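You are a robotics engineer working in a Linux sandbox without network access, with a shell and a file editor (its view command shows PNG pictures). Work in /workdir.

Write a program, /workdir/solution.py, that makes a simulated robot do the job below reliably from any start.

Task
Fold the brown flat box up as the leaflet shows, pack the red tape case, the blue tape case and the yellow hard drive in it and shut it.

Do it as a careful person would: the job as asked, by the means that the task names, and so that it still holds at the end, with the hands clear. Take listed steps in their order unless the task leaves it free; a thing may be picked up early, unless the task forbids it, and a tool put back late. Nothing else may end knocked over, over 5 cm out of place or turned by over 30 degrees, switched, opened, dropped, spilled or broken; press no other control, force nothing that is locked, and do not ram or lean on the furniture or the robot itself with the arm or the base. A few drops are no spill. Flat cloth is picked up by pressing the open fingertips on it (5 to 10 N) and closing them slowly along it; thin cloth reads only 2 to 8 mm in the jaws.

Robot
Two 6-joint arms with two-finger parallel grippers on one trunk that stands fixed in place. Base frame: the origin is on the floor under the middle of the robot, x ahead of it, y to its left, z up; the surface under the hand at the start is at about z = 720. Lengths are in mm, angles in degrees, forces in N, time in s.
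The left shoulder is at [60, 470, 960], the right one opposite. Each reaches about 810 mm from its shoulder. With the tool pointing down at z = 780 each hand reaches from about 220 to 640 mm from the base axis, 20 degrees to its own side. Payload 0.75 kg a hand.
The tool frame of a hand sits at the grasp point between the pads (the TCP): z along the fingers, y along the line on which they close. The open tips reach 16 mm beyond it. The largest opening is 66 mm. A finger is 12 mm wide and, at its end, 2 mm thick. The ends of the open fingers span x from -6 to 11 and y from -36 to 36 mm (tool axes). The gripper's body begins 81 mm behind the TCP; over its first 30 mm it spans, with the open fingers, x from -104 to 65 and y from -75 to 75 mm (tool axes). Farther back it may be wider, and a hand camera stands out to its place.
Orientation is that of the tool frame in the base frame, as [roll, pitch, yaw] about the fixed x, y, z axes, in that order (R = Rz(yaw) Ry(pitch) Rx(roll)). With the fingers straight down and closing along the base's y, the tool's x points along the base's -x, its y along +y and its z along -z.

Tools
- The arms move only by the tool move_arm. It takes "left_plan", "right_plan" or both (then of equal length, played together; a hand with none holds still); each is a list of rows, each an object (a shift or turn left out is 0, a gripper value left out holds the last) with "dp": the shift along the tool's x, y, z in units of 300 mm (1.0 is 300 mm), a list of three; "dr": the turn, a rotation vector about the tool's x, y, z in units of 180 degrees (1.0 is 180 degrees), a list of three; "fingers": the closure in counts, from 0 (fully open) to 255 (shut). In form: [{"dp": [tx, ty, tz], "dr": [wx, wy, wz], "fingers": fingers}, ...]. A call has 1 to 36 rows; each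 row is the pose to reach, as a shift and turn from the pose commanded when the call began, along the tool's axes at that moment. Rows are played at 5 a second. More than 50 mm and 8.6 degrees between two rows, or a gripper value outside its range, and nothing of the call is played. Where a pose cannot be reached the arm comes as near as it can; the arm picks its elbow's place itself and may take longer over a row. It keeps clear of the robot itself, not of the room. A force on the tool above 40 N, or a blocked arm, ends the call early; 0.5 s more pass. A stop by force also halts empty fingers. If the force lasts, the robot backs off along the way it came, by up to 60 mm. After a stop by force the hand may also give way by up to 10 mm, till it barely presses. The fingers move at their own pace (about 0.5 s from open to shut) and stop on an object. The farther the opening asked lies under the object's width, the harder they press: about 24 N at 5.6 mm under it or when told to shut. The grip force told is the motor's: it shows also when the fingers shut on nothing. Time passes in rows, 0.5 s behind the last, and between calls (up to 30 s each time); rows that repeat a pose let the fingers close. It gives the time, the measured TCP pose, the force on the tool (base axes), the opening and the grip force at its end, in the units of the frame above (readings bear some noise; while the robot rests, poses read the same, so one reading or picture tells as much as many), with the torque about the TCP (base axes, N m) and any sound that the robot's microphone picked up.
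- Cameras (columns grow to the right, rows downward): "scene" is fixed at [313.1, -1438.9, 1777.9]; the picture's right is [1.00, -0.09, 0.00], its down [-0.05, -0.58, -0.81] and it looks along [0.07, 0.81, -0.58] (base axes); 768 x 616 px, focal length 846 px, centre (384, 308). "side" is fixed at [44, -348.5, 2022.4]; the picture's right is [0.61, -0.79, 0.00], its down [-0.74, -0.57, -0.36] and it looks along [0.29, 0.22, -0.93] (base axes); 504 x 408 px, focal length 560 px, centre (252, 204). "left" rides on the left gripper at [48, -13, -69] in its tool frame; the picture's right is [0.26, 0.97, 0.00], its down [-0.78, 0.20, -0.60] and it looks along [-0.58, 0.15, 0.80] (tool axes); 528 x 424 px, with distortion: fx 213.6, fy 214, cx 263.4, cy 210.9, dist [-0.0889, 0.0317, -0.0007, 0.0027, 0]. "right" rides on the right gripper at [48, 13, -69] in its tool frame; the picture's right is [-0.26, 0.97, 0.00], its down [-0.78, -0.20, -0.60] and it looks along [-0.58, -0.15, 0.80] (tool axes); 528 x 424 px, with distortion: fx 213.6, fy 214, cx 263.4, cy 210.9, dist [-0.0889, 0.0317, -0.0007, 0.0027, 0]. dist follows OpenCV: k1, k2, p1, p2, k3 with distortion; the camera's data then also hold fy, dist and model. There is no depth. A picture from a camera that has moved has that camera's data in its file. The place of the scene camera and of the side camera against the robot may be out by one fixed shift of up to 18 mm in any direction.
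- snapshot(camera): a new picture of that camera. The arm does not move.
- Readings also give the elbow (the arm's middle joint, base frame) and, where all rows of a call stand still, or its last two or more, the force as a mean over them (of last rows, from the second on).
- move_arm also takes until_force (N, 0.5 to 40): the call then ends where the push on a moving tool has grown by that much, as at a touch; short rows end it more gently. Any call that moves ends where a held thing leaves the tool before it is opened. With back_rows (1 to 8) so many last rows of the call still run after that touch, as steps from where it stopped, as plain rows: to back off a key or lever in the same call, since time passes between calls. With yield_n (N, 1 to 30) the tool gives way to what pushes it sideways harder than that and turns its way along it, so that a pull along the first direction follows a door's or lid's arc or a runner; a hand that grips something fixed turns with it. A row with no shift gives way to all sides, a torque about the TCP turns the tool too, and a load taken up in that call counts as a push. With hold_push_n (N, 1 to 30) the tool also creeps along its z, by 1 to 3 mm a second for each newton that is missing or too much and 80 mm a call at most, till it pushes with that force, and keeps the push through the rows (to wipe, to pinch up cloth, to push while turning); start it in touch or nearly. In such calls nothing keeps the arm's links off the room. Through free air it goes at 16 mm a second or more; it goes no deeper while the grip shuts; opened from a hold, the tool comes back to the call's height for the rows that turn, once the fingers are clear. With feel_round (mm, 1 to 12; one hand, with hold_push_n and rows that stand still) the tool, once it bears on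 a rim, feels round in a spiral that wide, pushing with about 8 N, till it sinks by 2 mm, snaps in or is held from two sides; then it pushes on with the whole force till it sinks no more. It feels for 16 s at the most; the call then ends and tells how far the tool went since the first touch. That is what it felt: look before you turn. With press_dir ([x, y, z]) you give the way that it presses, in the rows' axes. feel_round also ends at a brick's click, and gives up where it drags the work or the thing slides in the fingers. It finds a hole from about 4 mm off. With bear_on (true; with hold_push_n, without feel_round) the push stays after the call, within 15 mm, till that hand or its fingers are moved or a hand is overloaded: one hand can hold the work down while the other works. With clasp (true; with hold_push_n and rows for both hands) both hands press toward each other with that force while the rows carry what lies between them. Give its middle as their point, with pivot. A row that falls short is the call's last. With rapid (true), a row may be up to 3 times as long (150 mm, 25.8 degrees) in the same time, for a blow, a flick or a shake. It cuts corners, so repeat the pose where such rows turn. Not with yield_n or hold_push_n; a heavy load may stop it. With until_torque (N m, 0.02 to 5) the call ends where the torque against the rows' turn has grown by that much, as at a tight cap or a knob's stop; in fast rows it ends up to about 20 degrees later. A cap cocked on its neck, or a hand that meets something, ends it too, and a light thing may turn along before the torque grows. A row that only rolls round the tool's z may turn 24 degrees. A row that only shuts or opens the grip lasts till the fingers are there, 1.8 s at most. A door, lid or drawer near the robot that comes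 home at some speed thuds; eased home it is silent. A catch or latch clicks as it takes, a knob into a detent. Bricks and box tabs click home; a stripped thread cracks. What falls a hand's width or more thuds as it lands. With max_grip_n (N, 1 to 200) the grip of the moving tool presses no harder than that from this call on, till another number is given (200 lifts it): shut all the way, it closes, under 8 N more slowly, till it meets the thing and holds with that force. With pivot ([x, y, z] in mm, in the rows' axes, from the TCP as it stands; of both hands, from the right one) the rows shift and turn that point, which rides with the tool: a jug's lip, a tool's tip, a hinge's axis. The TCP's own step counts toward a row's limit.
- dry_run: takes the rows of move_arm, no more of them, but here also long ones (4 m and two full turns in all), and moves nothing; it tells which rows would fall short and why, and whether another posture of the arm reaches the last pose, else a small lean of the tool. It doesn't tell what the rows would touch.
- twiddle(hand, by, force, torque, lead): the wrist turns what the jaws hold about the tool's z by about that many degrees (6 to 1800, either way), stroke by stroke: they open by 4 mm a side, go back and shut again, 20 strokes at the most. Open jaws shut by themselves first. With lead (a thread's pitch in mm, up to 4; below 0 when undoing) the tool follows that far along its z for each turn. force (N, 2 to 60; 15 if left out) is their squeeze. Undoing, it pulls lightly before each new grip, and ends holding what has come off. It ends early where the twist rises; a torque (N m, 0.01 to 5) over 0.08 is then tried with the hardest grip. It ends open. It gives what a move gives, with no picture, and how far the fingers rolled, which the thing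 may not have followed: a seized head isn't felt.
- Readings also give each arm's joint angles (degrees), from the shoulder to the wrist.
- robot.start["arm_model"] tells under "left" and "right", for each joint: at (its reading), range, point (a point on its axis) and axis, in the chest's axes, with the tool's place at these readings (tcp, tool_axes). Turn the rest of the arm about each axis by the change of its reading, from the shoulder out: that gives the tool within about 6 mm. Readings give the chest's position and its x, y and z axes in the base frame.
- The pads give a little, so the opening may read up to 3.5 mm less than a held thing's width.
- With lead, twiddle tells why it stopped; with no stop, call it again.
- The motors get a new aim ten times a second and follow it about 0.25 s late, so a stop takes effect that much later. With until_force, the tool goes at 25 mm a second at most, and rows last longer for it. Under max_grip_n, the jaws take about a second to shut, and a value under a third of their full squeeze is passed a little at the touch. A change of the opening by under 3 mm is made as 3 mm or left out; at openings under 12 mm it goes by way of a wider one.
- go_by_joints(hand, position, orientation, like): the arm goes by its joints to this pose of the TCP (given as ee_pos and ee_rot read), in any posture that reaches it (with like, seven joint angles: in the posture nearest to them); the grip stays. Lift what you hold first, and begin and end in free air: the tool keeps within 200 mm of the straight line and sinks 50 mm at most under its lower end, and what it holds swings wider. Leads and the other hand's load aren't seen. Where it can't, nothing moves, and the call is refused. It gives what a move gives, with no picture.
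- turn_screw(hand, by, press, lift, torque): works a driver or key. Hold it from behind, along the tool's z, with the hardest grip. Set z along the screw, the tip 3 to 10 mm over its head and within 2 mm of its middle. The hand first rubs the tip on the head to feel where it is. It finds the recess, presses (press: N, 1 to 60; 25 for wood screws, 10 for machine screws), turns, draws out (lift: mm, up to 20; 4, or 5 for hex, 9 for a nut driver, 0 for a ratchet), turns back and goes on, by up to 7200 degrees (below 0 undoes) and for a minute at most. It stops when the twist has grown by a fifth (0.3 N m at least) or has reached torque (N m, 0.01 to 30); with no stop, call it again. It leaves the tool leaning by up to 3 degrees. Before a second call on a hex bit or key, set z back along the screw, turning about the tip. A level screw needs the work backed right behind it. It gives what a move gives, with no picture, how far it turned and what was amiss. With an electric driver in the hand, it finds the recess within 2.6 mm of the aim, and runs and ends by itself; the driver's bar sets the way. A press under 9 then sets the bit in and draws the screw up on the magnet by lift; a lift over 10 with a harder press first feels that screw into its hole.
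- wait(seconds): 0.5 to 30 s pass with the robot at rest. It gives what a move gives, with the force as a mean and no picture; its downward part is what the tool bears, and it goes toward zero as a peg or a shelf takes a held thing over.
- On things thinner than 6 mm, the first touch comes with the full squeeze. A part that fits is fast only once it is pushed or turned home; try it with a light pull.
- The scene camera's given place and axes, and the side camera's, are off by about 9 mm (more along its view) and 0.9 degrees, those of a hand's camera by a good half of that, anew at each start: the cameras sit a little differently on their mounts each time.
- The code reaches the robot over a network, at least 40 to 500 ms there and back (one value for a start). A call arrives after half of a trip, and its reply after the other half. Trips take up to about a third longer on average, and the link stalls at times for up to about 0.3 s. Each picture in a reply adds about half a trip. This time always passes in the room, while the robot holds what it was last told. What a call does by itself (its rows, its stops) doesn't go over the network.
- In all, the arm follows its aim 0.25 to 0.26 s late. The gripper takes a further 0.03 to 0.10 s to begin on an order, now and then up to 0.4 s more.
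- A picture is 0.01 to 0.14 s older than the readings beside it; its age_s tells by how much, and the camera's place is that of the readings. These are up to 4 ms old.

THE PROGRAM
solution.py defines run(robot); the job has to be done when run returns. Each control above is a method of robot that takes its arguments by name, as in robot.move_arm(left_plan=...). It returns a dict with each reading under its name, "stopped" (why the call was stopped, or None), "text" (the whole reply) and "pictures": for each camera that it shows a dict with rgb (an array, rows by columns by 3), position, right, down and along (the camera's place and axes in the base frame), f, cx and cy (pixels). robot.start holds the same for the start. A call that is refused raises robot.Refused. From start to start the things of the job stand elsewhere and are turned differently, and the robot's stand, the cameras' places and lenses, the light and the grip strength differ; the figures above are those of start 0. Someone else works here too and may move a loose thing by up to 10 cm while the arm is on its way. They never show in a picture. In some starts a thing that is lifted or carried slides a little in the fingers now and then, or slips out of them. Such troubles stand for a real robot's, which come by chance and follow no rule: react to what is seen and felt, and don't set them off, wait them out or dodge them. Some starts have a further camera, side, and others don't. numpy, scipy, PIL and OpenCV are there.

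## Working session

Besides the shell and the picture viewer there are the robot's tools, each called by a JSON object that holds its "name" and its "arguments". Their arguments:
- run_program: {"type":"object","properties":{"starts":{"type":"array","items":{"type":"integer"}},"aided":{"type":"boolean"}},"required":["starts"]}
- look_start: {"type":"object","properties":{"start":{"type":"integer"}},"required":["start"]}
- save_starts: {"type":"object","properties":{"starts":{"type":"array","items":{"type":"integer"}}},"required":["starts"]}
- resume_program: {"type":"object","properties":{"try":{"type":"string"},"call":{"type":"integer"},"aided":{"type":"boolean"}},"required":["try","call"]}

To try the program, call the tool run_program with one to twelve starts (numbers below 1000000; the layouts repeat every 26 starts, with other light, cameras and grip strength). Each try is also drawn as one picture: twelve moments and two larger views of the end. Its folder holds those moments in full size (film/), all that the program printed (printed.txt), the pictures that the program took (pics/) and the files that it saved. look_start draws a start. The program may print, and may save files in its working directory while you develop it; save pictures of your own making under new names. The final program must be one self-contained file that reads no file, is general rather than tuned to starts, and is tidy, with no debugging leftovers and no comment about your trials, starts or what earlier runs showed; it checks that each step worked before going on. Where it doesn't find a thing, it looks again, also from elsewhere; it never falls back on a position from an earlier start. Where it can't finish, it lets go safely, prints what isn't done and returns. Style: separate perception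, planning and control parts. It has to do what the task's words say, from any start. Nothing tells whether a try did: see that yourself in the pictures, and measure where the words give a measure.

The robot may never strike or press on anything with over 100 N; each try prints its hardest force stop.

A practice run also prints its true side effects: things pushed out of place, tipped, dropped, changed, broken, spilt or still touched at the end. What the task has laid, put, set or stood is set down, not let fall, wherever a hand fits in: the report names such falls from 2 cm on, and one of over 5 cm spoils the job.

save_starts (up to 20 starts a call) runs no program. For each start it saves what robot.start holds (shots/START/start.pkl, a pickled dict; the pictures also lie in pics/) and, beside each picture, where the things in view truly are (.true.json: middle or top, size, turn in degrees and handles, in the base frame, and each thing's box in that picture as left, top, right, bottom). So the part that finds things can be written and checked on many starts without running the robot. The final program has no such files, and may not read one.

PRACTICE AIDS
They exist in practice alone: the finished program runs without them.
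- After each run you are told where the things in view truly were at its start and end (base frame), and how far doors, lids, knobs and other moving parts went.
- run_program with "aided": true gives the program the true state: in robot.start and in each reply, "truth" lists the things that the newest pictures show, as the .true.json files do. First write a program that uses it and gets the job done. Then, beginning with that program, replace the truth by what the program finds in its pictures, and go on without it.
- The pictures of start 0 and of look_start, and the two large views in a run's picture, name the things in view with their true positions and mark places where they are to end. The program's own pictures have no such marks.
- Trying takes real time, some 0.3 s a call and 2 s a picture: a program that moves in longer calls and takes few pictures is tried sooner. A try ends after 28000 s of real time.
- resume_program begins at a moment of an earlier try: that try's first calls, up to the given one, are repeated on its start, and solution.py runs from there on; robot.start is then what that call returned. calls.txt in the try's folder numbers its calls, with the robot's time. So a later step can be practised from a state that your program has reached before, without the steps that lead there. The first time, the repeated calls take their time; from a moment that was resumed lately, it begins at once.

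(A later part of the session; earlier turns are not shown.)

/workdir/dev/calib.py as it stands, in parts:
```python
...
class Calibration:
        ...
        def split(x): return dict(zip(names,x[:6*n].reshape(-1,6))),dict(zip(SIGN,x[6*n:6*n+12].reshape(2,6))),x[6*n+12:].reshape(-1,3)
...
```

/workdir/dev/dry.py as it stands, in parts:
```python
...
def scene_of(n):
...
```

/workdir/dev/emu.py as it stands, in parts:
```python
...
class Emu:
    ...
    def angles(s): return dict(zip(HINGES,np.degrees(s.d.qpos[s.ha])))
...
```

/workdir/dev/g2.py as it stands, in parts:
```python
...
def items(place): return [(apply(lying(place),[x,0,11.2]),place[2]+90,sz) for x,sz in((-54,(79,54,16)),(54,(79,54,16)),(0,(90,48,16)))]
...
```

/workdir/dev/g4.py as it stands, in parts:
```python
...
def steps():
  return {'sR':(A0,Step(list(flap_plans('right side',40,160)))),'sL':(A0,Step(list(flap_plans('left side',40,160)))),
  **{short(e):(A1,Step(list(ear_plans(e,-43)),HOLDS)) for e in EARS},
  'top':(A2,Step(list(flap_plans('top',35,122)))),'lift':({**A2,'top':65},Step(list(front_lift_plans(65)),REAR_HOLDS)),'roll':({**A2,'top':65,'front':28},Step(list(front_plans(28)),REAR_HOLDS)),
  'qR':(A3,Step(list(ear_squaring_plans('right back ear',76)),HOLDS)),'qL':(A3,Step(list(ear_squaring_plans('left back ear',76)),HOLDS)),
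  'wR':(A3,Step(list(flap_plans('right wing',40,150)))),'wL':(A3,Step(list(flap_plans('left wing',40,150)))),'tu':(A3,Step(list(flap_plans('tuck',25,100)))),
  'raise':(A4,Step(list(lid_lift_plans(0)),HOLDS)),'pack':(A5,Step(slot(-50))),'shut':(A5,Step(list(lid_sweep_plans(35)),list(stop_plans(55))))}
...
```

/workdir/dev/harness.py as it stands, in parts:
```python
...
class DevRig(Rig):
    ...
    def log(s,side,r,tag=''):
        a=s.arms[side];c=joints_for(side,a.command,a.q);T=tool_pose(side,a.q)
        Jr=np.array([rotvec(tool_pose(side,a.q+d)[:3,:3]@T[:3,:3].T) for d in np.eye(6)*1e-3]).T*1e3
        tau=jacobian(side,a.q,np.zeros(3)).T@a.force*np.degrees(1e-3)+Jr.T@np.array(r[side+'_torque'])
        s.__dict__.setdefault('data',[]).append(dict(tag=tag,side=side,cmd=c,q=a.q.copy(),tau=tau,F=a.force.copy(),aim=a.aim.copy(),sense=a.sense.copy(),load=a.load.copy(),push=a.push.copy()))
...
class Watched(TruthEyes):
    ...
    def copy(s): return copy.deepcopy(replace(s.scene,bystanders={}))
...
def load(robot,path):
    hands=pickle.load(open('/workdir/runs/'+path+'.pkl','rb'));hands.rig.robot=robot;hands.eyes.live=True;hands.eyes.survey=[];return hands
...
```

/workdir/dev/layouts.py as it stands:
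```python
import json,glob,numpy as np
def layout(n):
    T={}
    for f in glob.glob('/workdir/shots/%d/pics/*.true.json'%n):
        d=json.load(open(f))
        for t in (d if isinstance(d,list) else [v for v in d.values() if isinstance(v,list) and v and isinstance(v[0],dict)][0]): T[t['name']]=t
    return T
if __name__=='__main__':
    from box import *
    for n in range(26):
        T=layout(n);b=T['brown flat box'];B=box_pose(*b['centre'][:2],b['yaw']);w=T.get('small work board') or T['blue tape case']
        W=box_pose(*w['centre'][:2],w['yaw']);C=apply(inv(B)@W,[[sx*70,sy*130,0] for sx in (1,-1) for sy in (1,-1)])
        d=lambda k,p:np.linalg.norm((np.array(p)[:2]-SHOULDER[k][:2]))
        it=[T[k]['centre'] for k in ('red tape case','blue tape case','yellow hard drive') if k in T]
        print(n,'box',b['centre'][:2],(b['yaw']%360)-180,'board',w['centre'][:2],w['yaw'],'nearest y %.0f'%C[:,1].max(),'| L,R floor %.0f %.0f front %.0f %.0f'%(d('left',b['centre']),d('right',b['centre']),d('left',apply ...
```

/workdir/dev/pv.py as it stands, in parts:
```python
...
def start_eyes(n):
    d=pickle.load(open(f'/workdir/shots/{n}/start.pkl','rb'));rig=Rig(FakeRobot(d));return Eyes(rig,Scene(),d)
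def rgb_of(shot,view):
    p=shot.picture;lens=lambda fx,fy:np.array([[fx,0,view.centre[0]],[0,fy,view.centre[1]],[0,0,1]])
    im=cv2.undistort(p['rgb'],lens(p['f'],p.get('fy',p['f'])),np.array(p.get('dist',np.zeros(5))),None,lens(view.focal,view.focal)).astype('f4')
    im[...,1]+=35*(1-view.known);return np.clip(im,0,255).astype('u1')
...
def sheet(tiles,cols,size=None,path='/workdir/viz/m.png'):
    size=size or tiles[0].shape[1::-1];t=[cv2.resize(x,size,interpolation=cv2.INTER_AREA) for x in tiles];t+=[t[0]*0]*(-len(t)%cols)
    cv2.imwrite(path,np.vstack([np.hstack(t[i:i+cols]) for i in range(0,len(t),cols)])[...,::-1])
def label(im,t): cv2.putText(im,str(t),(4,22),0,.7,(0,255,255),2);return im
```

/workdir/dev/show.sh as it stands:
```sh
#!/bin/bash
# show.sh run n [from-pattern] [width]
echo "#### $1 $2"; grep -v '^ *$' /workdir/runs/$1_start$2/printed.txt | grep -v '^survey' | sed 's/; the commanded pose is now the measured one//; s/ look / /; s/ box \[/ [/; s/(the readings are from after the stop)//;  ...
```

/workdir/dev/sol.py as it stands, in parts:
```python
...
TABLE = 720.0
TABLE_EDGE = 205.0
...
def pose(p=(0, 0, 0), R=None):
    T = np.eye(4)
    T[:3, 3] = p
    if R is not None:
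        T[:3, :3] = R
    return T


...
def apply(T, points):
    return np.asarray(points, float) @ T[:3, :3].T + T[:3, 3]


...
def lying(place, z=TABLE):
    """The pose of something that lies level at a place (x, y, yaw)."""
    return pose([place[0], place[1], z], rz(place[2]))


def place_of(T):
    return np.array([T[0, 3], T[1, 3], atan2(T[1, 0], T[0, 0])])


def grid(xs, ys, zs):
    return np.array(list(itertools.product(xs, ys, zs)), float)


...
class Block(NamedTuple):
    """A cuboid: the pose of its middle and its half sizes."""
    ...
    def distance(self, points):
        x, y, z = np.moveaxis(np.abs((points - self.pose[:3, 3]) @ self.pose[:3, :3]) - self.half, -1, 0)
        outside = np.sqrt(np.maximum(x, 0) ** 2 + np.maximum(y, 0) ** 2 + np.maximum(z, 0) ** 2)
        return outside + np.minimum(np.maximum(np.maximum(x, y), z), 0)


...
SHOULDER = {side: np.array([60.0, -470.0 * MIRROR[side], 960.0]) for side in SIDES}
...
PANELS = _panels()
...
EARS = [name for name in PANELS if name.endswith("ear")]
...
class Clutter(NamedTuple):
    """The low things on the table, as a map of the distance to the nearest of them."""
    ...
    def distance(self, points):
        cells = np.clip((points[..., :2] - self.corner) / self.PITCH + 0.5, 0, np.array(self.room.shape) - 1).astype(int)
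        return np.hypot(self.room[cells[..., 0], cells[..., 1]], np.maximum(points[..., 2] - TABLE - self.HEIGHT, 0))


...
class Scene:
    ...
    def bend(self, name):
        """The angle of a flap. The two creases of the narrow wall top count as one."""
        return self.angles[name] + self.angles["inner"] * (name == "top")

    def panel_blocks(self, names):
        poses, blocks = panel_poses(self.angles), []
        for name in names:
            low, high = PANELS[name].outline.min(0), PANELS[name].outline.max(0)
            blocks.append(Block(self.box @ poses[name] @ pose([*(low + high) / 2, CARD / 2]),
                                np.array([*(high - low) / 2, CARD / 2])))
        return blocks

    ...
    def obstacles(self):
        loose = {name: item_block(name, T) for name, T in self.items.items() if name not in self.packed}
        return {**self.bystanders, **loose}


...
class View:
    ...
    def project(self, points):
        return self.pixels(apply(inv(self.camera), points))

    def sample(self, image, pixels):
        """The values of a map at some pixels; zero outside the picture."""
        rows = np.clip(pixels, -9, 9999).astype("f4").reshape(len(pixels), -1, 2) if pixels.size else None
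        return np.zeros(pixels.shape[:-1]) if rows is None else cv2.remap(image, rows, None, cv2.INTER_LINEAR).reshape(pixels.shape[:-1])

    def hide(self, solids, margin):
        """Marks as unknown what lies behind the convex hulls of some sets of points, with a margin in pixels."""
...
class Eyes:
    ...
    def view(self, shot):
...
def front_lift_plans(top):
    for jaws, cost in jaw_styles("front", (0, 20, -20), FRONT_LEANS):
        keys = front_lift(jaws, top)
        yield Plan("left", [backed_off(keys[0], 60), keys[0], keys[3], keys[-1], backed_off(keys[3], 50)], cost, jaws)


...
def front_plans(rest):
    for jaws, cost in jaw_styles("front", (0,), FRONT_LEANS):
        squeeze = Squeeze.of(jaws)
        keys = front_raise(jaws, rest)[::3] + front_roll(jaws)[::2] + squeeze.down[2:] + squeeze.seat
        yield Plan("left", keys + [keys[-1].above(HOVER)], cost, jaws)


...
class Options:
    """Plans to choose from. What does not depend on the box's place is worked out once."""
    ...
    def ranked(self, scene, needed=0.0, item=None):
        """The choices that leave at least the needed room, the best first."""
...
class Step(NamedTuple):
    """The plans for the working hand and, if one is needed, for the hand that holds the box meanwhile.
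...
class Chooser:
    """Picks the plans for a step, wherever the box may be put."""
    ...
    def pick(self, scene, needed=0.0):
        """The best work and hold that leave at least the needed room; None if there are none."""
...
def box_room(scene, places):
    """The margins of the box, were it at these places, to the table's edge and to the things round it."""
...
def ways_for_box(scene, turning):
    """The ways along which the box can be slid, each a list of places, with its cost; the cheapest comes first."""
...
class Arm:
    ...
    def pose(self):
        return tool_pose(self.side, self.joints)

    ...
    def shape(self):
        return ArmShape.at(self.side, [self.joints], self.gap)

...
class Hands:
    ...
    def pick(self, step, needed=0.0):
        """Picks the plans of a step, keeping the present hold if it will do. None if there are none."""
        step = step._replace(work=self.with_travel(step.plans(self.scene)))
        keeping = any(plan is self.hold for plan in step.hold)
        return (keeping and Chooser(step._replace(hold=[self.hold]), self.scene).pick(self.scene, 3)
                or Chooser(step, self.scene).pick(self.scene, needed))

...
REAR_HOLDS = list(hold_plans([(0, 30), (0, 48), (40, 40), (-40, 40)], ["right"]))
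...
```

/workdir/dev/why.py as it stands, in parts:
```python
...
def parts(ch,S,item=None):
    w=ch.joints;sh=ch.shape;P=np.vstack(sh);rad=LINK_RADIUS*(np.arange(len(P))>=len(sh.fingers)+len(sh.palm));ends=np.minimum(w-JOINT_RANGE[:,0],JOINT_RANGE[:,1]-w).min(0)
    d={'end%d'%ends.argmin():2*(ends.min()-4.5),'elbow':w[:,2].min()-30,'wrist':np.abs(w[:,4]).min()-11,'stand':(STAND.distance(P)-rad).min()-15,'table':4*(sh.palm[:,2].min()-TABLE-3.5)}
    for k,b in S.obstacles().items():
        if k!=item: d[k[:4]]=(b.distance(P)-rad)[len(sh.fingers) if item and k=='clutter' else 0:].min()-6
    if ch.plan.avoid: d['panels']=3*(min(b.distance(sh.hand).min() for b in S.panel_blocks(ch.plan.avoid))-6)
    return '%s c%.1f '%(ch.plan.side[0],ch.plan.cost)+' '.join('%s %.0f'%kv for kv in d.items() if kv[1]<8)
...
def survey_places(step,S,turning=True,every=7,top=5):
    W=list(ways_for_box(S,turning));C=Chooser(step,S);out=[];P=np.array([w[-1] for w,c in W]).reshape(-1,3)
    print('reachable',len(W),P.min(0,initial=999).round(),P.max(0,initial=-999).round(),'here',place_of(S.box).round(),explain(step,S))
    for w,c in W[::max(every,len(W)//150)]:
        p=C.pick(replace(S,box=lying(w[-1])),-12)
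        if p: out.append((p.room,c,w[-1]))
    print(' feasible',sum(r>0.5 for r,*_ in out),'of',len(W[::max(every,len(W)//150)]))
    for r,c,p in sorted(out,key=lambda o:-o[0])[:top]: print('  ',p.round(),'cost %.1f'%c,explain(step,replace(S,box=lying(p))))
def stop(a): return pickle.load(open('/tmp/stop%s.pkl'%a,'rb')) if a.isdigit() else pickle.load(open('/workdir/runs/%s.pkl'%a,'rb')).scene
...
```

```bash
cd /workdir/dev; export OMP_NUM_THREADS=1 OPENBLAS_NUM_THREADS=1; cat pv.py | head -40; (python3 dry.py > /tmp/dry_all.txt 2>&1 &); cat > /tmp/a1.py <<'E'
from why import *
S=stop('061_start19/stop')
print({k:round(v) for k,v in S.angles.items()},place_of(S.box), {k:place_of(T).round() for k,T in S.items.items()}, place_of(S.bystanders['leaflet'].pose))
st=Step(list(front_lift_plans(S.bend('top'))),REAR_HOLDS)
survey_places(st,S)
survey_places(Step(list(front_plans(28)),REAR_HOLDS),S)
E
PYTHONPATH=.:$PYTHONPATH python3 /tmp/a1.py; ls ../runs/061_start19 ../runs/061_start19/film
```

```text
"""perception dev helpers"""
from harness import *
from layouts import layout
class FakeRobot:
    def __init__(s,start): s.start=start
def start_eyes(n):
    d=pickle.load(open(f'/workdir/shots/{n}/start.pkl','rb'));rig=Rig(FakeRobot(d));return Eyes(rig,Scene(),d)
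def rgb_of(shot,view):
    p=shot.picture;lens=lambda fx,fy:np.array([[fx,0,view.centre[0]],[0,fy,view.centre[1]],[0,0,1]])
    im=cv2.undistort(p['rgb'],lens(p['f'],p.get('fy',p['f'])),np.array(p.get('dist',np.zeros(5))),None,lens(view.focal,view.focal)).astype('f4')
    im[...,1]+=35*(1-view.known);return np.clip(im,0,255).astype('u1')
def dots(im,uv,col,z=1,r=1):
    for u in uv:
        if abs(u).max()<5000: cv2.circle(im,tuple(int(v) for v in ((u+.5)*z-.5)*16),r*16,col,-1,cv2.LINE_AA,4)
def block(im,view,b,col,z=1):
    c=b.corners
    for i,j in itertools.combinations(range(8),2):
        if bin(i^j).count('1')==1:
            P=np.linspace(c[i],c[j],30);P=P[apply(inv(view.camera),P)[:,2]>10];dots(im,view.project(P),col,z)
def sheet(tiles,cols,size=None,path='/workdir/viz/m.png'):
    size=size or tiles[0].shape[1::-1];t=[cv2.resize(x,size,interpolation=cv2.INTER_AREA) for x in tiles];t+=[t[0]*0]*(-len(t)%cols)
    cv2.imwrite(path,np.vstack([np.hstack(t[i:i+cols]) for i in range(0,len(t),cols)])[...,::-1])
def label(im,t): cv2.putText(im,str(t),(4,22),0,.7,(0,255,255),2);return im
{'front': -6, 'top': 66, 'inner': 3, 'back': 0, 'lid': 0, 'tuck': 0, 'right side': 86, 'right front ear': 73, 'right back ear': 74, 'right wing': 0, 'left side': 91, 'left front ear': 75, 'left back ear': 69, 'left wing': 0} [ 379.5 -213.  -175.3] {'red tape case': array([590.,  70.,  88.]), 'blue tape case': array([505.,  72.,  88.]), 'yellow hard drive': array([420.,  75.,  88.])} [ 811.4 -184.2 -104.7]
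reachable 544 [ 334. -318. -223.] [ 529. -153. -135.] here [ 379. -213. -175.] none
 feasible 0 of 78
reachable 544 [ 334. -318. -223.] [ 529. -153. -135.] here [ 379. -213. -175.] none
 feasible 0 of 78
../runs/061_start19:
calls.txt
film
film.png
pics
printed.txt
s0.pkl
s1.pkl
s1_shots.pkl
s2.pkl
s2_shots.pkl
solution.py
stop.pkl
stop_shots.pkl

../runs/061_start19/film:
00_0s.png
01_70s.png
02_127s.png
03_207s.png
04_289s.png
05_345s.png
06_391s.png
07_447s.png
08_514s.png
09_547s.png
10_580s.png
11_590s.png
```

View /workdir/runs/061_start19/film/11_590s.png

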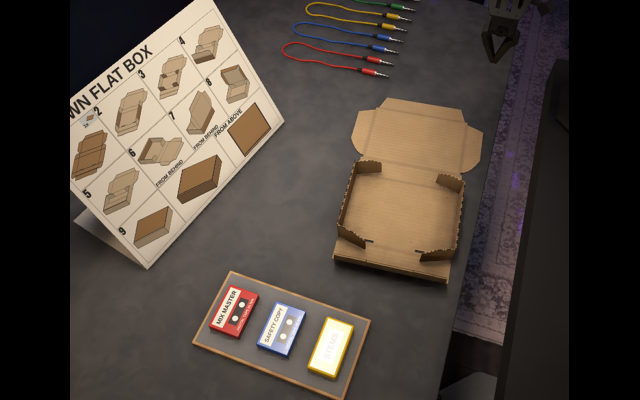

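```bash
cd /workdir/dev; cat > /tmp/a2.py <<'E'
from layouts import layout
import numpy as np
for n in range(26):
    T=layout(n);b=T['brown flat box'];w=T.get('small work board')
    print(n,np.round([*b['centre'][:2],b['yaw']]).astype(int),'board',np.round([*w['centre'][:2],w['yaw']]).astype(int) if w else None,[k for k in T if 'box' not in k and 'case' not in k and 'drive' not in k and 'board' not in k and 'wall' not in k and 'lid' not in k and 'ear' not in k and 'side' not in k])
E
PYTHONPATH=.:$PYTHONPATH python3 /tmp/a2.py; ./show.sh 061 19 | sed 's/ *$//; s/saved s[0-9] at call//; s/  */ /g' | tr '\n' '|' | cut -c1-3000
```

```text
0 [ 446 -185  179] board [435 192 160] []
1 [421 -96 174] board [398 281  25] []
2 [ 514 -208 -172] board [498 166 -40] []
3 [396 -86 165] board [498 284  68] []
4 [ 410 -228  158] board [301  90  11] []
5 [ 481 -235  154] board [ 405  170 -158] []
6 [ 449 -180  171] board [ 384  161 -129] []
7 [ 438  -79 -175] board [ 364  223 -106] []
8 [ 451 -119 -178] board [ 402  225 -114] []
9 [ 410  -17 -171] board [356 306 142] []
10 [ 404 -102  166] board [ 366  239 -114] []
11 [ 420 -126  155] board [358 161  72] []
12 [ 440 -154  176] board [315 155 149] []
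13 [ 444 -167 -172] board [557 186 100] []
14 [ 405 -250  150] board [ 384   89 -118] []
15 [ 462 -174 -171] board [418 149 176] []
16 [397 -71 173] board [464 240 113] []
17 [ 400  -77 -178] board [521 272  28] []
18 [ 491 -222  164] board [435 157  35] []
19 [ 489 -257 -169] board [510  73 -92] []
20 [ 404  -31 -179] board [ 374  319 -177] []
21 [ 463 -100 -176] board [497 214  11] []
22 [ 468 -128 -173] board [428 230  24] []
23 [ 413 -169  167] board [362 172 178] []
24 [ 390 -127  151] board [ 347  173 -109] []
25 [ 446 -188  159] board [367 132 -91] []
#### 061 19|box err [-5.8 -0.5 -0.3] items [-5.4 -1.4 0.1 0. ] [-5.2 -0.8 0.1 0.1] [-4.6 -1. -0.1 0.2]|== done round cpu 23 36 t 56.6|54 t93 *rs=18|68 t110 *rs=40|84 t125|100 t152 *rs=91 rfe=-44 rbe=-40|116 t167|135 t194 *ls=9|152 t218 *ls=25|166 t233 *ls=45|182 t262 *ls=91 lfe=-45 lbe=-41|== done fold the sides up cpu 8 182 t 261.6|203 t288 *rbe=70|215 t306 *lbe=75|232 t334|251 t359 *rfe=71 ls=89(84)|269 t385|292 t412 *lfe=72 DOUBT|299 t420 *lfe=72|== done turn the ears in cpu 21 299 t 419.5|320 t447 *to=7 [ 382. -207. -175.]|341 t475 *to=14|358 t496 *to=25(29)|374 t514 *to=34|390 t531 *to=40(46)|405 t547 *to=44(49)|423 t575 *to=64(72)|lift the front wall: no hand can get at the work|427 t580|lift the front wall: no hand can get at the work|430 t580|lift the front wall: no hand can get at the work|433 t580|STOPPED in lock the front wall : could not lift the front wall|saved stop at call 433 t 579.5|
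```

```bash
cd /workdir/dev; export OMP_NUM_THREADS=1 OPENBLAS_NUM_THREADS=1; cat > /tmp/a1.py <<'E'
from why import *
S=stop('061_start19/stop')
for P in ([379,-213,185],[350,-160,185],[340,-153,200],[340,-153,220],[400,-170,160],[340,-160,150]):
  S2=replace(S,box=lying(P));print(P,'boxroom',box_room(S,np.array([P],float)).round())
  for nm,pl in (('lift',list(front_lift_plans(S.bend('top')))),('roll',list(front_plans(28))),('hold',REAR_HOLDS)):
    O=Options(pl,S2);c=list(itertools.islice(O.ranked(S2,-49),2))
    print('  ',nm,[parts(x,S2) for x in c])
E
PYTHONPATH=.:$PYTHONPATH python3 /tmp/a1.py
```

```text
[379, -213, 185] boxroom [23.]
   lift []
   roll []
   hold ['r c0.0 ', 'r c0.0 ']
[350, -160, 185] boxroom [2.]
   lift []
   roll ['l c11.3 end1 -24 elbow -6 stand -35']
   hold ['r c0.0 ', 'r c0.0 ']
[340, -153, 200] boxroom [0.]
   lift []
   roll []
   hold ['r c0.0 ', 'r c0.0 ']
[340, -153, 220] boxroom [9.]
   lift []
   roll ['l c8.0 end1 -23 elbow -9 wrist 5 stand 4', 'l c11.3 end1 -20 elbow -2']
   hold ['r c0.0 ', 'r c0.0 ']
[400, -170, 160] boxroom [0.]
   lift []
   roll ['l c11.3 end1 -17 elbow 1 wrist -4 clut 8']
   hold ['r c0.0 ', 'r c0.0 ']
[340, -160, 150] boxroom [0.]
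   lift ['l c11.3 end1 -4 elbow 7 wrist -3', 'l c12.7 end1 4 wrist -5']
   roll ['l c8.0 end1 -3', 'l c11.3 wrist -2']
   hold ['r c0.0 ', 'r c0.0 ']
```

```bash
cd /workdir/dev; export OMP_NUM_THREADS=1 OPENBLAS_NUM_THREADS=1; grep -n "def find_clutter" -A32 ../src/*.py | cut -d- -f3- | cut -c1-170; cat > topv.py <<'E'
"""top view of a scene"""
from why import *
def topview(S,places=(),z=0.6):
    C=S.bystanders['clutter'];px=lambda P:np.stack([(450-P[...,1])*z,(900-P[...,0])*z],-1).astype(np.int32)
    im=np.full((int(800*z),int(1150*z),3),255,'u1');v,u=np.indices(im.shape[:2]);P=np.dstack([900-v/z,450-u/z,np.full(u.shape,722.)])
    im[C.distance(P)==0]=(150,150,255);im[np.abs(P[...,0]-TABLE_EDGE)<1]=0
    for k,b in S.obstacles().items():
        if k!='clutter': cv2.polylines(im,[cv2.convexHull(px(b.corners))],True,(0,120,0))
    for p,col in [(place_of(S.box),(200,100,0))]+[(p,(255,0,0)) for p in places]:
        for b in replace(S,box=lying(p)).panel_blocks(PANELS): cv2.polylines(im,[cv2.convexHull(px(b.corners))],True,col)
    return im
E
cat > /tmp/a1.py <<'E'
from topv import *
from dry import scene_of
sheet([topview(stop('061_start19/stop')),topview(scene_of(4))],2)
E
PYTHONPATH=.:$PYTHONPATH python3 /tmp/a1.py
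```

```text
../src/42_shapes.py:252:def find_clutter(views, panels):
    """Whatever lies on the grey table beside the box, as the views show it in the main."""
    xs, ys = np.arange(TABLE_EDGE + 30, 820, Clutter.PITCH), np.arange(-760, 560, Clutter.PITCH)
    cells, votes, voters = grid(xs, ys, [TABLE + 6]).reshape(len(xs), len(ys), 3), 0.0, 1e-9
    for view in map(copy.copy, views):
        view.hide([block.corners for block in panels], 4)
        marked = np.maximum(ramp(np.linalg.norm(view.tint, axis=2), 0.17, 0.27) * view.lit, view.white)
        pixels, local = view.project(cells), apply(inv(view.camera), cells)
        weight = view.sample(view.known, pixels) * np.minimum(view.focal * (view.camera[2, 3] - TABLE) / (local ** 2).sum(2), 0.6) ** 2
        votes, voters = votes + weight * cv2.dilate(view.sample(marked, pixels), np.ones((3, 3))), voters + weight
    taken = cv2.morphologyEx((votes > 0.45 * np.maximum(voters, 0.03)).astype("u1"), cv2.MORPH_CLOSE, np.ones((5, 5)))
    filled = np.zeros_like(taken)
    for outline in cv2.findContours(taken, cv2.RETR_EXTERNAL, cv2.CHAIN_APPROX_SIMPLE)[0]:
        if cv2.contourArea(outline) > 12:
            cv2.fillConvexPoly(filled, cv2.convexHull(outline), 1)
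    return Clutter(np.array([xs[0], ys[0]]), cv2.distanceTransform(1 - filled, cv2.DIST_L2, 5) * Clutter.PITCH)
```

View /workdir/viz/m.png

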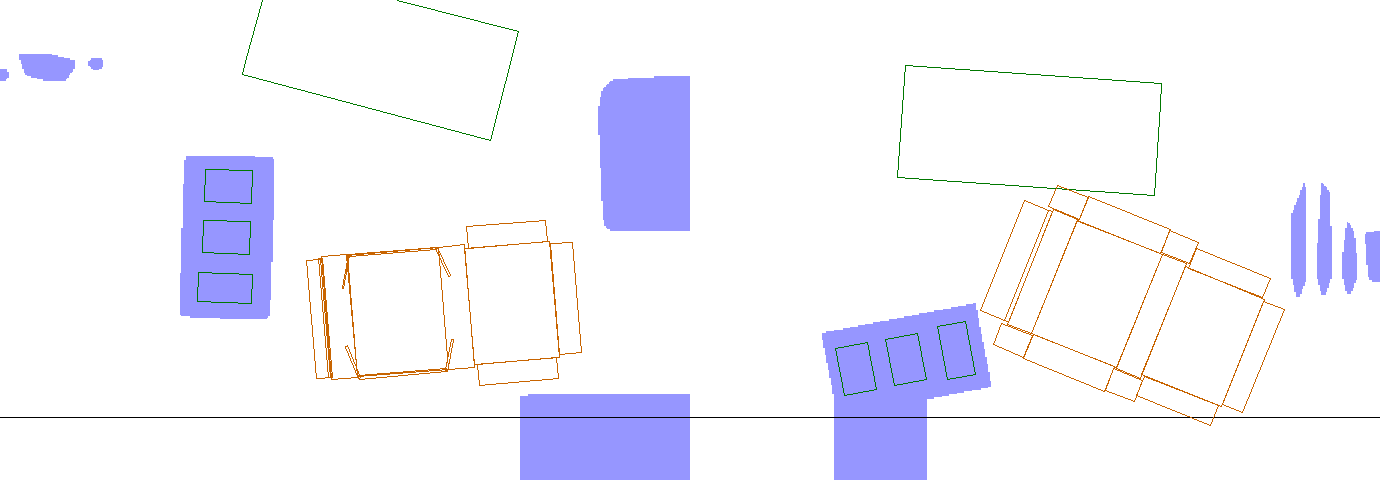

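```bash
cd /workdir/dev; export OMP_NUM_THREADS=1 OPENBLAS_NUM_THREADS=1; cat /tmp/dry_all.txt | cut -c1-260; cat > /tmp/a3.py <<'E'
from topv import *
from dry import scene_of
def with_board(n,shift,top=70):
    S=scene_of(n);w=layout(n)['small work board'];C=S.bystanders['clutter']
    ij=np.indices(C.room.shape).transpose(1,2,0)*C.PITCH+C.corner;P=np.dstack([ij,np.full(C.room.shape,726)])
    taken=(C.room==0)&(P[...,1]<-200);S.bystanders['clutter']=Clutter(C.corner,cv2.distanceTransform(1-taken.astype('u1'),cv2.DIST_L2,5)*C.PITCH)
    S.bystanders['board']=Block(pose([*shift,0])@lying([*w['centre'][:2],w['yaw']],726),np.array([71,131,6.]))
    S.items={k:pose([*shift,0])@T for k,T in S.items.items()}
    S.angles.update({'left side':90,'right side':90,'top':top,**dict.fromkeys(EARS,74)});return S
def best(S,step):
    W=list(ways_for_box(S,True));C=Chooser(step,S);b=(-14,None)
    for w,c in sorted(W,key=lambda x:np.linalg.norm(apply(lying(x[0][-1]),[0,-90,0])-SHOULDER['left']))[:120]:
        p=C.pick(replace(S,box=lying(w[-1])),b[0]+.5)
        if p: b=(p.room,w[-1])
    return '%.0f %s'%(b[0],b[1].round() if b[1] is not None else '')
for n in (19,4):
    for d in (0,42,90):
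        S=with_board(n,[0,d]);a=best(S,Step(list(front_lift_plans(70)),REAR_HOLDS));S.angles['front']=28
        print(n,d,'lift',a,'roll',best(S,Step(list(front_plans(28)),REAR_HOLDS)),flush=True)
E
PYTHONPATH=.:$PYTHONPATH python3 /tmp/a3.py
```

```text
 0 ok sim 959 cpu 39 in: r>391,-214,171| wall: r>359,-151,139| flaps: r>434,-151,171| ears: r>386,-107,195| box: r>371,-77,194| box:turn 137.43663236102455
 1 ok sim 907 cpu 24 wall: r>386,-93,206 r>374,-71,182| flaps: r>374,-86,190| box:turn 140.00322585638676
 2 ok sim 970 cpu 53 up: r>422,-210,188| in: r>379,-197,172| wall: r>377,-149,140| flaps: r>437,-149,172| ears: r>387,-105,196| box: r>342,-60,203| box:turn 137.3351895196787
 3 ok sim 935 cpu 47 in: r>397,-82,173| wall: r>367,-52,157 l>372,-10,149| flaps: l>402,-10,181| box:turn 133.12580611472842
 4 FAIL sim 225 cpu 63 in: r>396,-222,174turn the right front ear in: no hand can get at the work|STOP could not turn the right front ear in
19 0 lift 5 [ 324. -122. -193.] roll 6 [ 294.  -92. -185.]
19 42 lift 6 [ 324.  -77. -185.] roll 6 [ 294.  -47. -185.]
19 90 lift 6 [ 309.  -32. -185.] roll 6 [ 294.   -2. -185.]
4 0 lift -14  roll -14 
4 42 lift -4 [ 335. -168.  150.] roll -1 [ 305. -138.  174.]
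4 90 lift 4 [ 320. -123.  166.] roll 6 [ 350. -108.  182.]
```

```bash
cd /workdir/dev; export OMP_NUM_THREADS=1 OPENBLAS_NUM_THREADS=1; cat > /tmp/a4.py <<'E'
from pv import *
tiles=[]
for n in range(26):
    E=start_eyes(n);sh=[s for s in E.survey if s.name=='scene'][0];v=E.view(sh);im=rgb_of(sh,v)
    xs,ys=np.arange(120,330,2.),np.arange(-760,300,4.)
    P=grid(xs[::-1],ys[::-1],[TABLE]).reshape(len(xs),len(ys),3);uv=v.project(P).astype('f4')
    o=cv2.remap(im,uv[...,0],uv[...,1],cv2.INTER_LINEAR);o=np.clip(o*1.6,0,255).astype('u1');o[(329-205)//2,::6]=(255,0,0);o[(329-240)//2,::6]=(255,255,0)
    tiles.append(label(o.copy(),n))
sheet(tiles,5)
E
PYTHONPATH=.:$PYTHONPATH python3 /tmp/a4.py
```

```text
(no output)
```

View /workdir/viz/m.png

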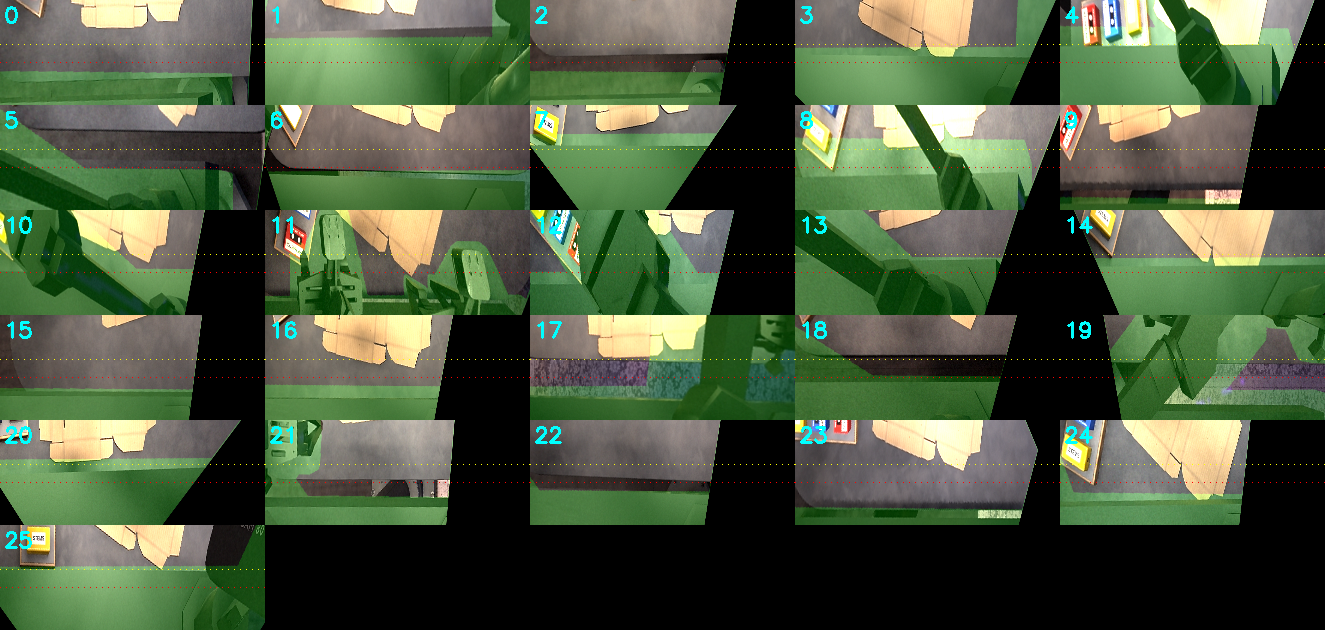

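```bash
cd /workdir/src; sed -n 1,75p 40_views.py; grep -n "TABLE_EDGE" *.py; ls ../runs/*/s0.pkl; cat /tmp/dry_all.txt | cut -c1-260 | tail -n +6
```

```text
# ======================================================================================================
# Perception: pictures, and two ways to find a known shape in them
# ======================================================================================================

def ramp(x, low, high):
    return np.clip((x - low) / (high - low), 0, 1)


class View:
    """A picture freed of distortion, the pose of its camera, and maps (0 to 1) of what its pixels look like."""

    def __init__(self, name, picture, camera, grey):
        self.name, self.camera = name, camera
        self.slack = np.repeat([1.5, 0.35] if name in SIDES else [1.2, 0.03], 3)     # how well that pose is known
        distortion, self.centre = np.array(picture.get("dist", np.zeros(5))), np.array([picture["cx"], picture["cy"]]) - 0.5
        self.focal = picture["f"] * (0.94 if distortion.any() else 1.0)
        lens = lambda fx, fy: np.array([[fx, 0, self.centre[0]], [0, fy, self.centre[1]], [0, 0, 1]])
        rgba = np.dstack([picture["rgb"], np.ones(picture["rgb"].shape[:2])]).astype("f4")
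        rgba = cv2.undistort(rgba, lens(picture["f"], picture.get("fy", picture["f"])), distortion, None, lens(self.focal, self.focal))
        red, green, blue, filled = cv2.split(cv2.GaussianBlur(rgba, (0, 0), 0.8))
        self.known = cv2.erode((filled > 0.99).astype("f4"), np.ones((5, 5)), borderValue=0)
        self.channels = red, green, blue
        self.light, self.lit = 0.6 * red + 0.4 * green, ramp(np.maximum(red, blue), 22, 45)
        self.tint = np.log(np.dstack([(red + 6) / (green + 6), (green + 6) / (blue + 6)])) - np.float32(grey)
        x, y = cv2.split(self.tint)
        self.colours = {"red": ramp(x - 1.2 * np.abs(y), 0.12, 0.35) * self.lit,
                        "blue": ramp(-x - y, 0.16, 0.4) * ramp(-y, 0.05, 0.15) * self.lit,
                        "yellow": ramp(y - 1.6 * np.abs(x), 0.22, 0.42) * self.lit}
        self.card = ramp(0.5 * x + 0.87 * y, 0.07, 0.17) * ramp(y - 0.35 * x, 0, 0.08) * (1 - self.colours["yellow"]) * self.lit
        level = np.percentile(self.light[self.card > 0.8], 70) if (self.card > 0.8).sum() > 500 else 190.0
        self.white = ramp(self.light / level, 0.75, 0.95) * ramp(np.hypot(x, y), 0.16, 0.1)
        self.shade = ramp(self.light / level, 0.4, 0.2)
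        self.foreign = cv2.dilate(np.max([self.white, *self.colours.values()], 0), np.ones((3, 3)))
        self.hide([], 0)

    def pixels(self, local):
        """Where points, given in the camera's frame, lie in the picture."""
        return local[..., :2] * (self.focal / np.maximum(local[..., 2:], 1e-3)) + self.centre

    def project(self, points):
        return self.pixels(apply(inv(self.camera), points))

    def sample(self, image, pixels):
        """The values of a map at some pixels; zero outside the picture."""
        rows = np.clip(pixels, -9, 9999).astype("f4").reshape(len(pixels), -1, 2) if pixels.size else None
        return np.zeros(pixels.shape[:-1]) if rows is None else cv2.remap(image, rows, None, cv2.INTER_LINEAR).reshape(pixels.shape[:-1])

    def hide(self, solids, margin):
        """Marks as unknown what lies behind the convex hulls of some sets of points, with a margin in pixels."""
        free = np.ones(self.known.shape, "u1")
        for points in solids:
            local = apply(inv(self.camera), points)
            front, behind = local[local[:, 2] > 8][:, None], local[local[:, 2] <= 8]
            if len(front):
                cuts = front + (behind - front) * (front[..., 2:] - 8) / (front[..., 2:] - behind[:, 2:])
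                pixels = self.pixels(np.vstack([front[:, 0], cuts.reshape(-1, 3)]))
                cv2.fillConvexPoly(free, cv2.convexHull(pixels.round().astype("i4")), 0)
        self.known = self.known * cv2.erode(free, cv2.getStructuringElement(cv2.MORPH_ELLIPSE, (2 * margin + 1,) * 2))
        self.plain = self.known * ramp(self.foreign, 0.8, 0.5)      # either the box or what it stands on
        self.bare = self.plain * (self.lit - self.card)
        self.dull = np.maximum(self.bare, self.plain * self.shade)      # not card that faces the light

    def slopes(self, image, pixels, normals, offsets):
        """How a map falls across some edges, at several distances from them; and its mean there."""
        across = np.concatenate([offsets[:1] - [1, 0.5], offsets, offsets[-1:] + [0.5, 1]])
        places = pixels[:, None] + across[:, None] * normals[:, None]
        along = 2 * normals[:, None, ::-1] * [1, -1]
        profile = sum(self.sample(image, places + k * along) for k in (-1, 0, 1)) / 3
        return profile[:, :-4] - profile[:, 4:], (profile[:, :-4] + profile[:, 4:]) / 2


class Probe(NamedTuple):
    """Points that ride on a thing, and the map of a view that tells how well each pixel suits them."""
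    view: View
    points: np.ndarray
10_geometry.py:6:TABLE_EDGE = 205.0
42_shapes.py:254:    xs, ys = np.arange(TABLE_EDGE + 30, 820, Clutter.PITCH), np.arange(-760, 560, Clutter.PITCH)
55_choice.py:145:    supported = np.minimum(points[:, 0, 0] - TABLE_EDGE, places[:, 0] - TABLE_EDGE - 85)
../runs/048_start0/s0.pkl
../runs/050_start0/s0.pkl
../runs/050_start1/s0.pkl
../runs/057_start5/s0.pkl
../runs/058_start0/s0.pkl
../runs/058_start1/s0.pkl
../runs/058_start13/s0.pkl
../runs/058_start14/s0.pkl
../runs/058_start22/s0.pkl
../runs/058_start9/s0.pkl
../runs/059_start1/s0.pkl
../runs/059_start3/s0.pkl
../runs/059_start5/s0.pkl
../runs/059_start6/s0.pkl
../runs/059_start7/s0.pkl
../runs/059_start8/s0.pkl
../runs/061_start0/s0.pkl
../runs/061_start13/s0.pkl
../runs/061_start19/s0.pkl
../runs/061_start2/s0.pkl
../runs/061_start22/s0.pkl
../runs/061_start9/s0.pkl
 5 ok sim 964 cpu 93 in: r>375,-182,178 r>375,-197,178| wall: r>374,-148,138| flaps: r>419,-148,178| ears: r>368,-120,194| box:turn 140.53611917540306
 6 ok sim 941 cpu 40 in: r>397,-221,171| wall: r>380,-143,139| flaps: r>440,-143,171| ears: r>391,-99,195| box:turn 137.487573061572
 7 ok sim 982 cpu 62 up: r>395,-80,185 r>380,-80,169| in: r>386,-63,177| wall: r>356,-63,153 r>347,-97,185 r>347,-82,177| flaps: r>377,-82,193| ears: r>352,-89,185| box:turn 140.0612531638668
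 8 ok sim 948 cpu 63 up: r>424,-134,166| in: r>399,-116,182| wall: r>384,-131,189 r>371,-67,181| flaps: r>386,-37,189| box:turn 136.22710894682336
 9 ok sim 991 cpu 27 up: l>396,-34,189 r>381,-34,189 room-1 r>366,-19,197| in: l>376,-20,181| wall: r>360,-2,165 r>315,12,157| flaps: l>375,12,189| box:turn 132.76602648400672
10 ok sim 953 cpu 28 in: r>404,-83,174| wall: r>359,-53,158 r>364,-100,190 r>364,-70,182| flaps: r>379,-70,190| box:turn 138.74405869295202
```

```bash
cd /workdir/dev; export OMP_NUM_THREADS=1 OPENBLAS_NUM_THREADS=1; cat > /tmp/a5.py <<'E'
from pv import *
def curve(views,panels):
    xs,ys=np.arange(186,330,3.),np.arange(-540,260,8.);cells=grid(xs,ys,[TABLE]).reshape(len(xs),len(ys),3);steps=[]
    for view in map(copy.copy,views):
        view.hide([b.corners for b in panels],4);px=view.project(cells)
        light=np.where(view.sample(view.known,px)>0.99,np.log(view.sample(view.light,px)+8),np.nan)
        steps.append(np.abs(light[4:]-light[:-4]))
    S=np.hstack(steps);n=np.isfinite(S).sum(1)
    return xs[2:-2],np.array([np.median(r[np.isfinite(r)]) if k>25 else 0 for r,k in zip(S,n)]),n
for r in '061_start0 058_start1 061_start2 059_start3 059_start5 059_start6 059_start7 059_start8 061_start9 061_start13 058_start14 061_start19 061_start22'.split():
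    try: H=pickle.load(open('/workdir/runs/%s/s0.pkl'%r,'rb'))
    except Exception as e: print(r,e);continue
    E=H.eyes;V=[E.view(s) for s in E.survey];x,c,n=curve(V,H.scene.panel_blocks(PANELS))
    print(r[4:].ljust(8),len(V),'n',n[[0,10,20,30]],' '.join('%2d'%min(99,v*100) for v in c[:38]))
print(x[:38:5])
E
PYTHONPATH=.:$PYTHONPATH python3 /tmp/a5.py
```

```text
start0   22 n [647 933 919 777] 19 38 40 43 26  7  5  5  4  3  3  3  3  3  3  3  3  3  4  4  4  4  4  4  5  5  4  3  3  3  2  2  2  2  2  2  2  2
start1   22 n [239 575 581 385]  3  3  4  3  4  2  2  2  2  2  2  2  2  2  2  2  2  2  2  2  2  3  3  2  2  3  3  3  4  4  4  3  3  2  2  3  3  2
start2   22 n [485 788 838 897]  6  6  6  6  7  7  6  6  6  6  7  7  7  7  9 11 35 65 67 60 30 12  8  8  7  6  4  3  3  3  3  3  3  3  3  3  3  2
start3   22 n [615 435 454 366]  2  2  2  3  3  2  2  2  2  2  2  2  2  2  2  2  2  2  2  2  2  2  2  2  3  4  4  5  4  4  3  3  3  3  3  3  3  3
start5   22 n [325 836 809 713]  6  5  7  6  7  7  6  7  7  6  6  6  5  5  5  5  9 16 41 60 68 65 21  5  4  4  3  3  2  2  2  2  2  2  2  2  2  2
start6   22 n [396 931 969 788] 24 56 96 99 99 68 35 14  6  4  4  3  3  3  3  3  3  3  3  3  3  3  3  3  3  3  3  3  3  3  3  3  3  2  2  2  2  2
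start7   22 n [214 546 615 662]  4  4  4  4  3  3  2  2  2  2  2  2  2  2  2  2  2  2  2  2  2  2  3  3  3  2  2  2  2  2  3  3  3  3  4  4  4  4
start8   22 n [253 586 635 725] 99 96 70 41 17  7  4  3  3  2  2  2  2  3  3  3  3  3  3  3  3  3  4  4  4  4  3  3  3  2  2  2  2  2  2  2  2  2
start9   22 n [621 755 627 431]  3  3  3  3  3  3  2  2  2  2  2  2  2  2  2  2  2  2  2  2  3  3  3  3  4  4  4  4  3  3  3  3  3  3  4  5  5  4
start13  22 n [617 678 961 843] 32 44 43 29 12  5  4  4  3  3  2  2  2  2  3  3  3  3  3  3  3  3  3  4  4  4  3  3  3  3  3  3  2  2  2  2  2  2
start14  22 n [338 479 554 484]  3  3  3  3  3  3  2  2  2  2  2  3  3  3  3  3  2  2  2  3  3  3  2  3  3  3  3  4  3  4  4  3  3  3  4  4  4  4
start19  22 n [756 803 860 928]  7  7  7  7  6  6  6  7  7  8  8  7  7  7  9 15 27 28 28 20  9  8  8  7  6  4  3  3  3  3  3  2  2  2  2  2  2  2
start22  22 n [502 840 927 971] 57 55 44 13  5  4  4  3  3  2  3  3  3  3  3  3  3  4  4  4  4  4  5  5  5  4  4  3  3  3  2  2  2  2  2  2  2  2
[192. 207. 222. 237. 252. 267. 282. 297.]
```

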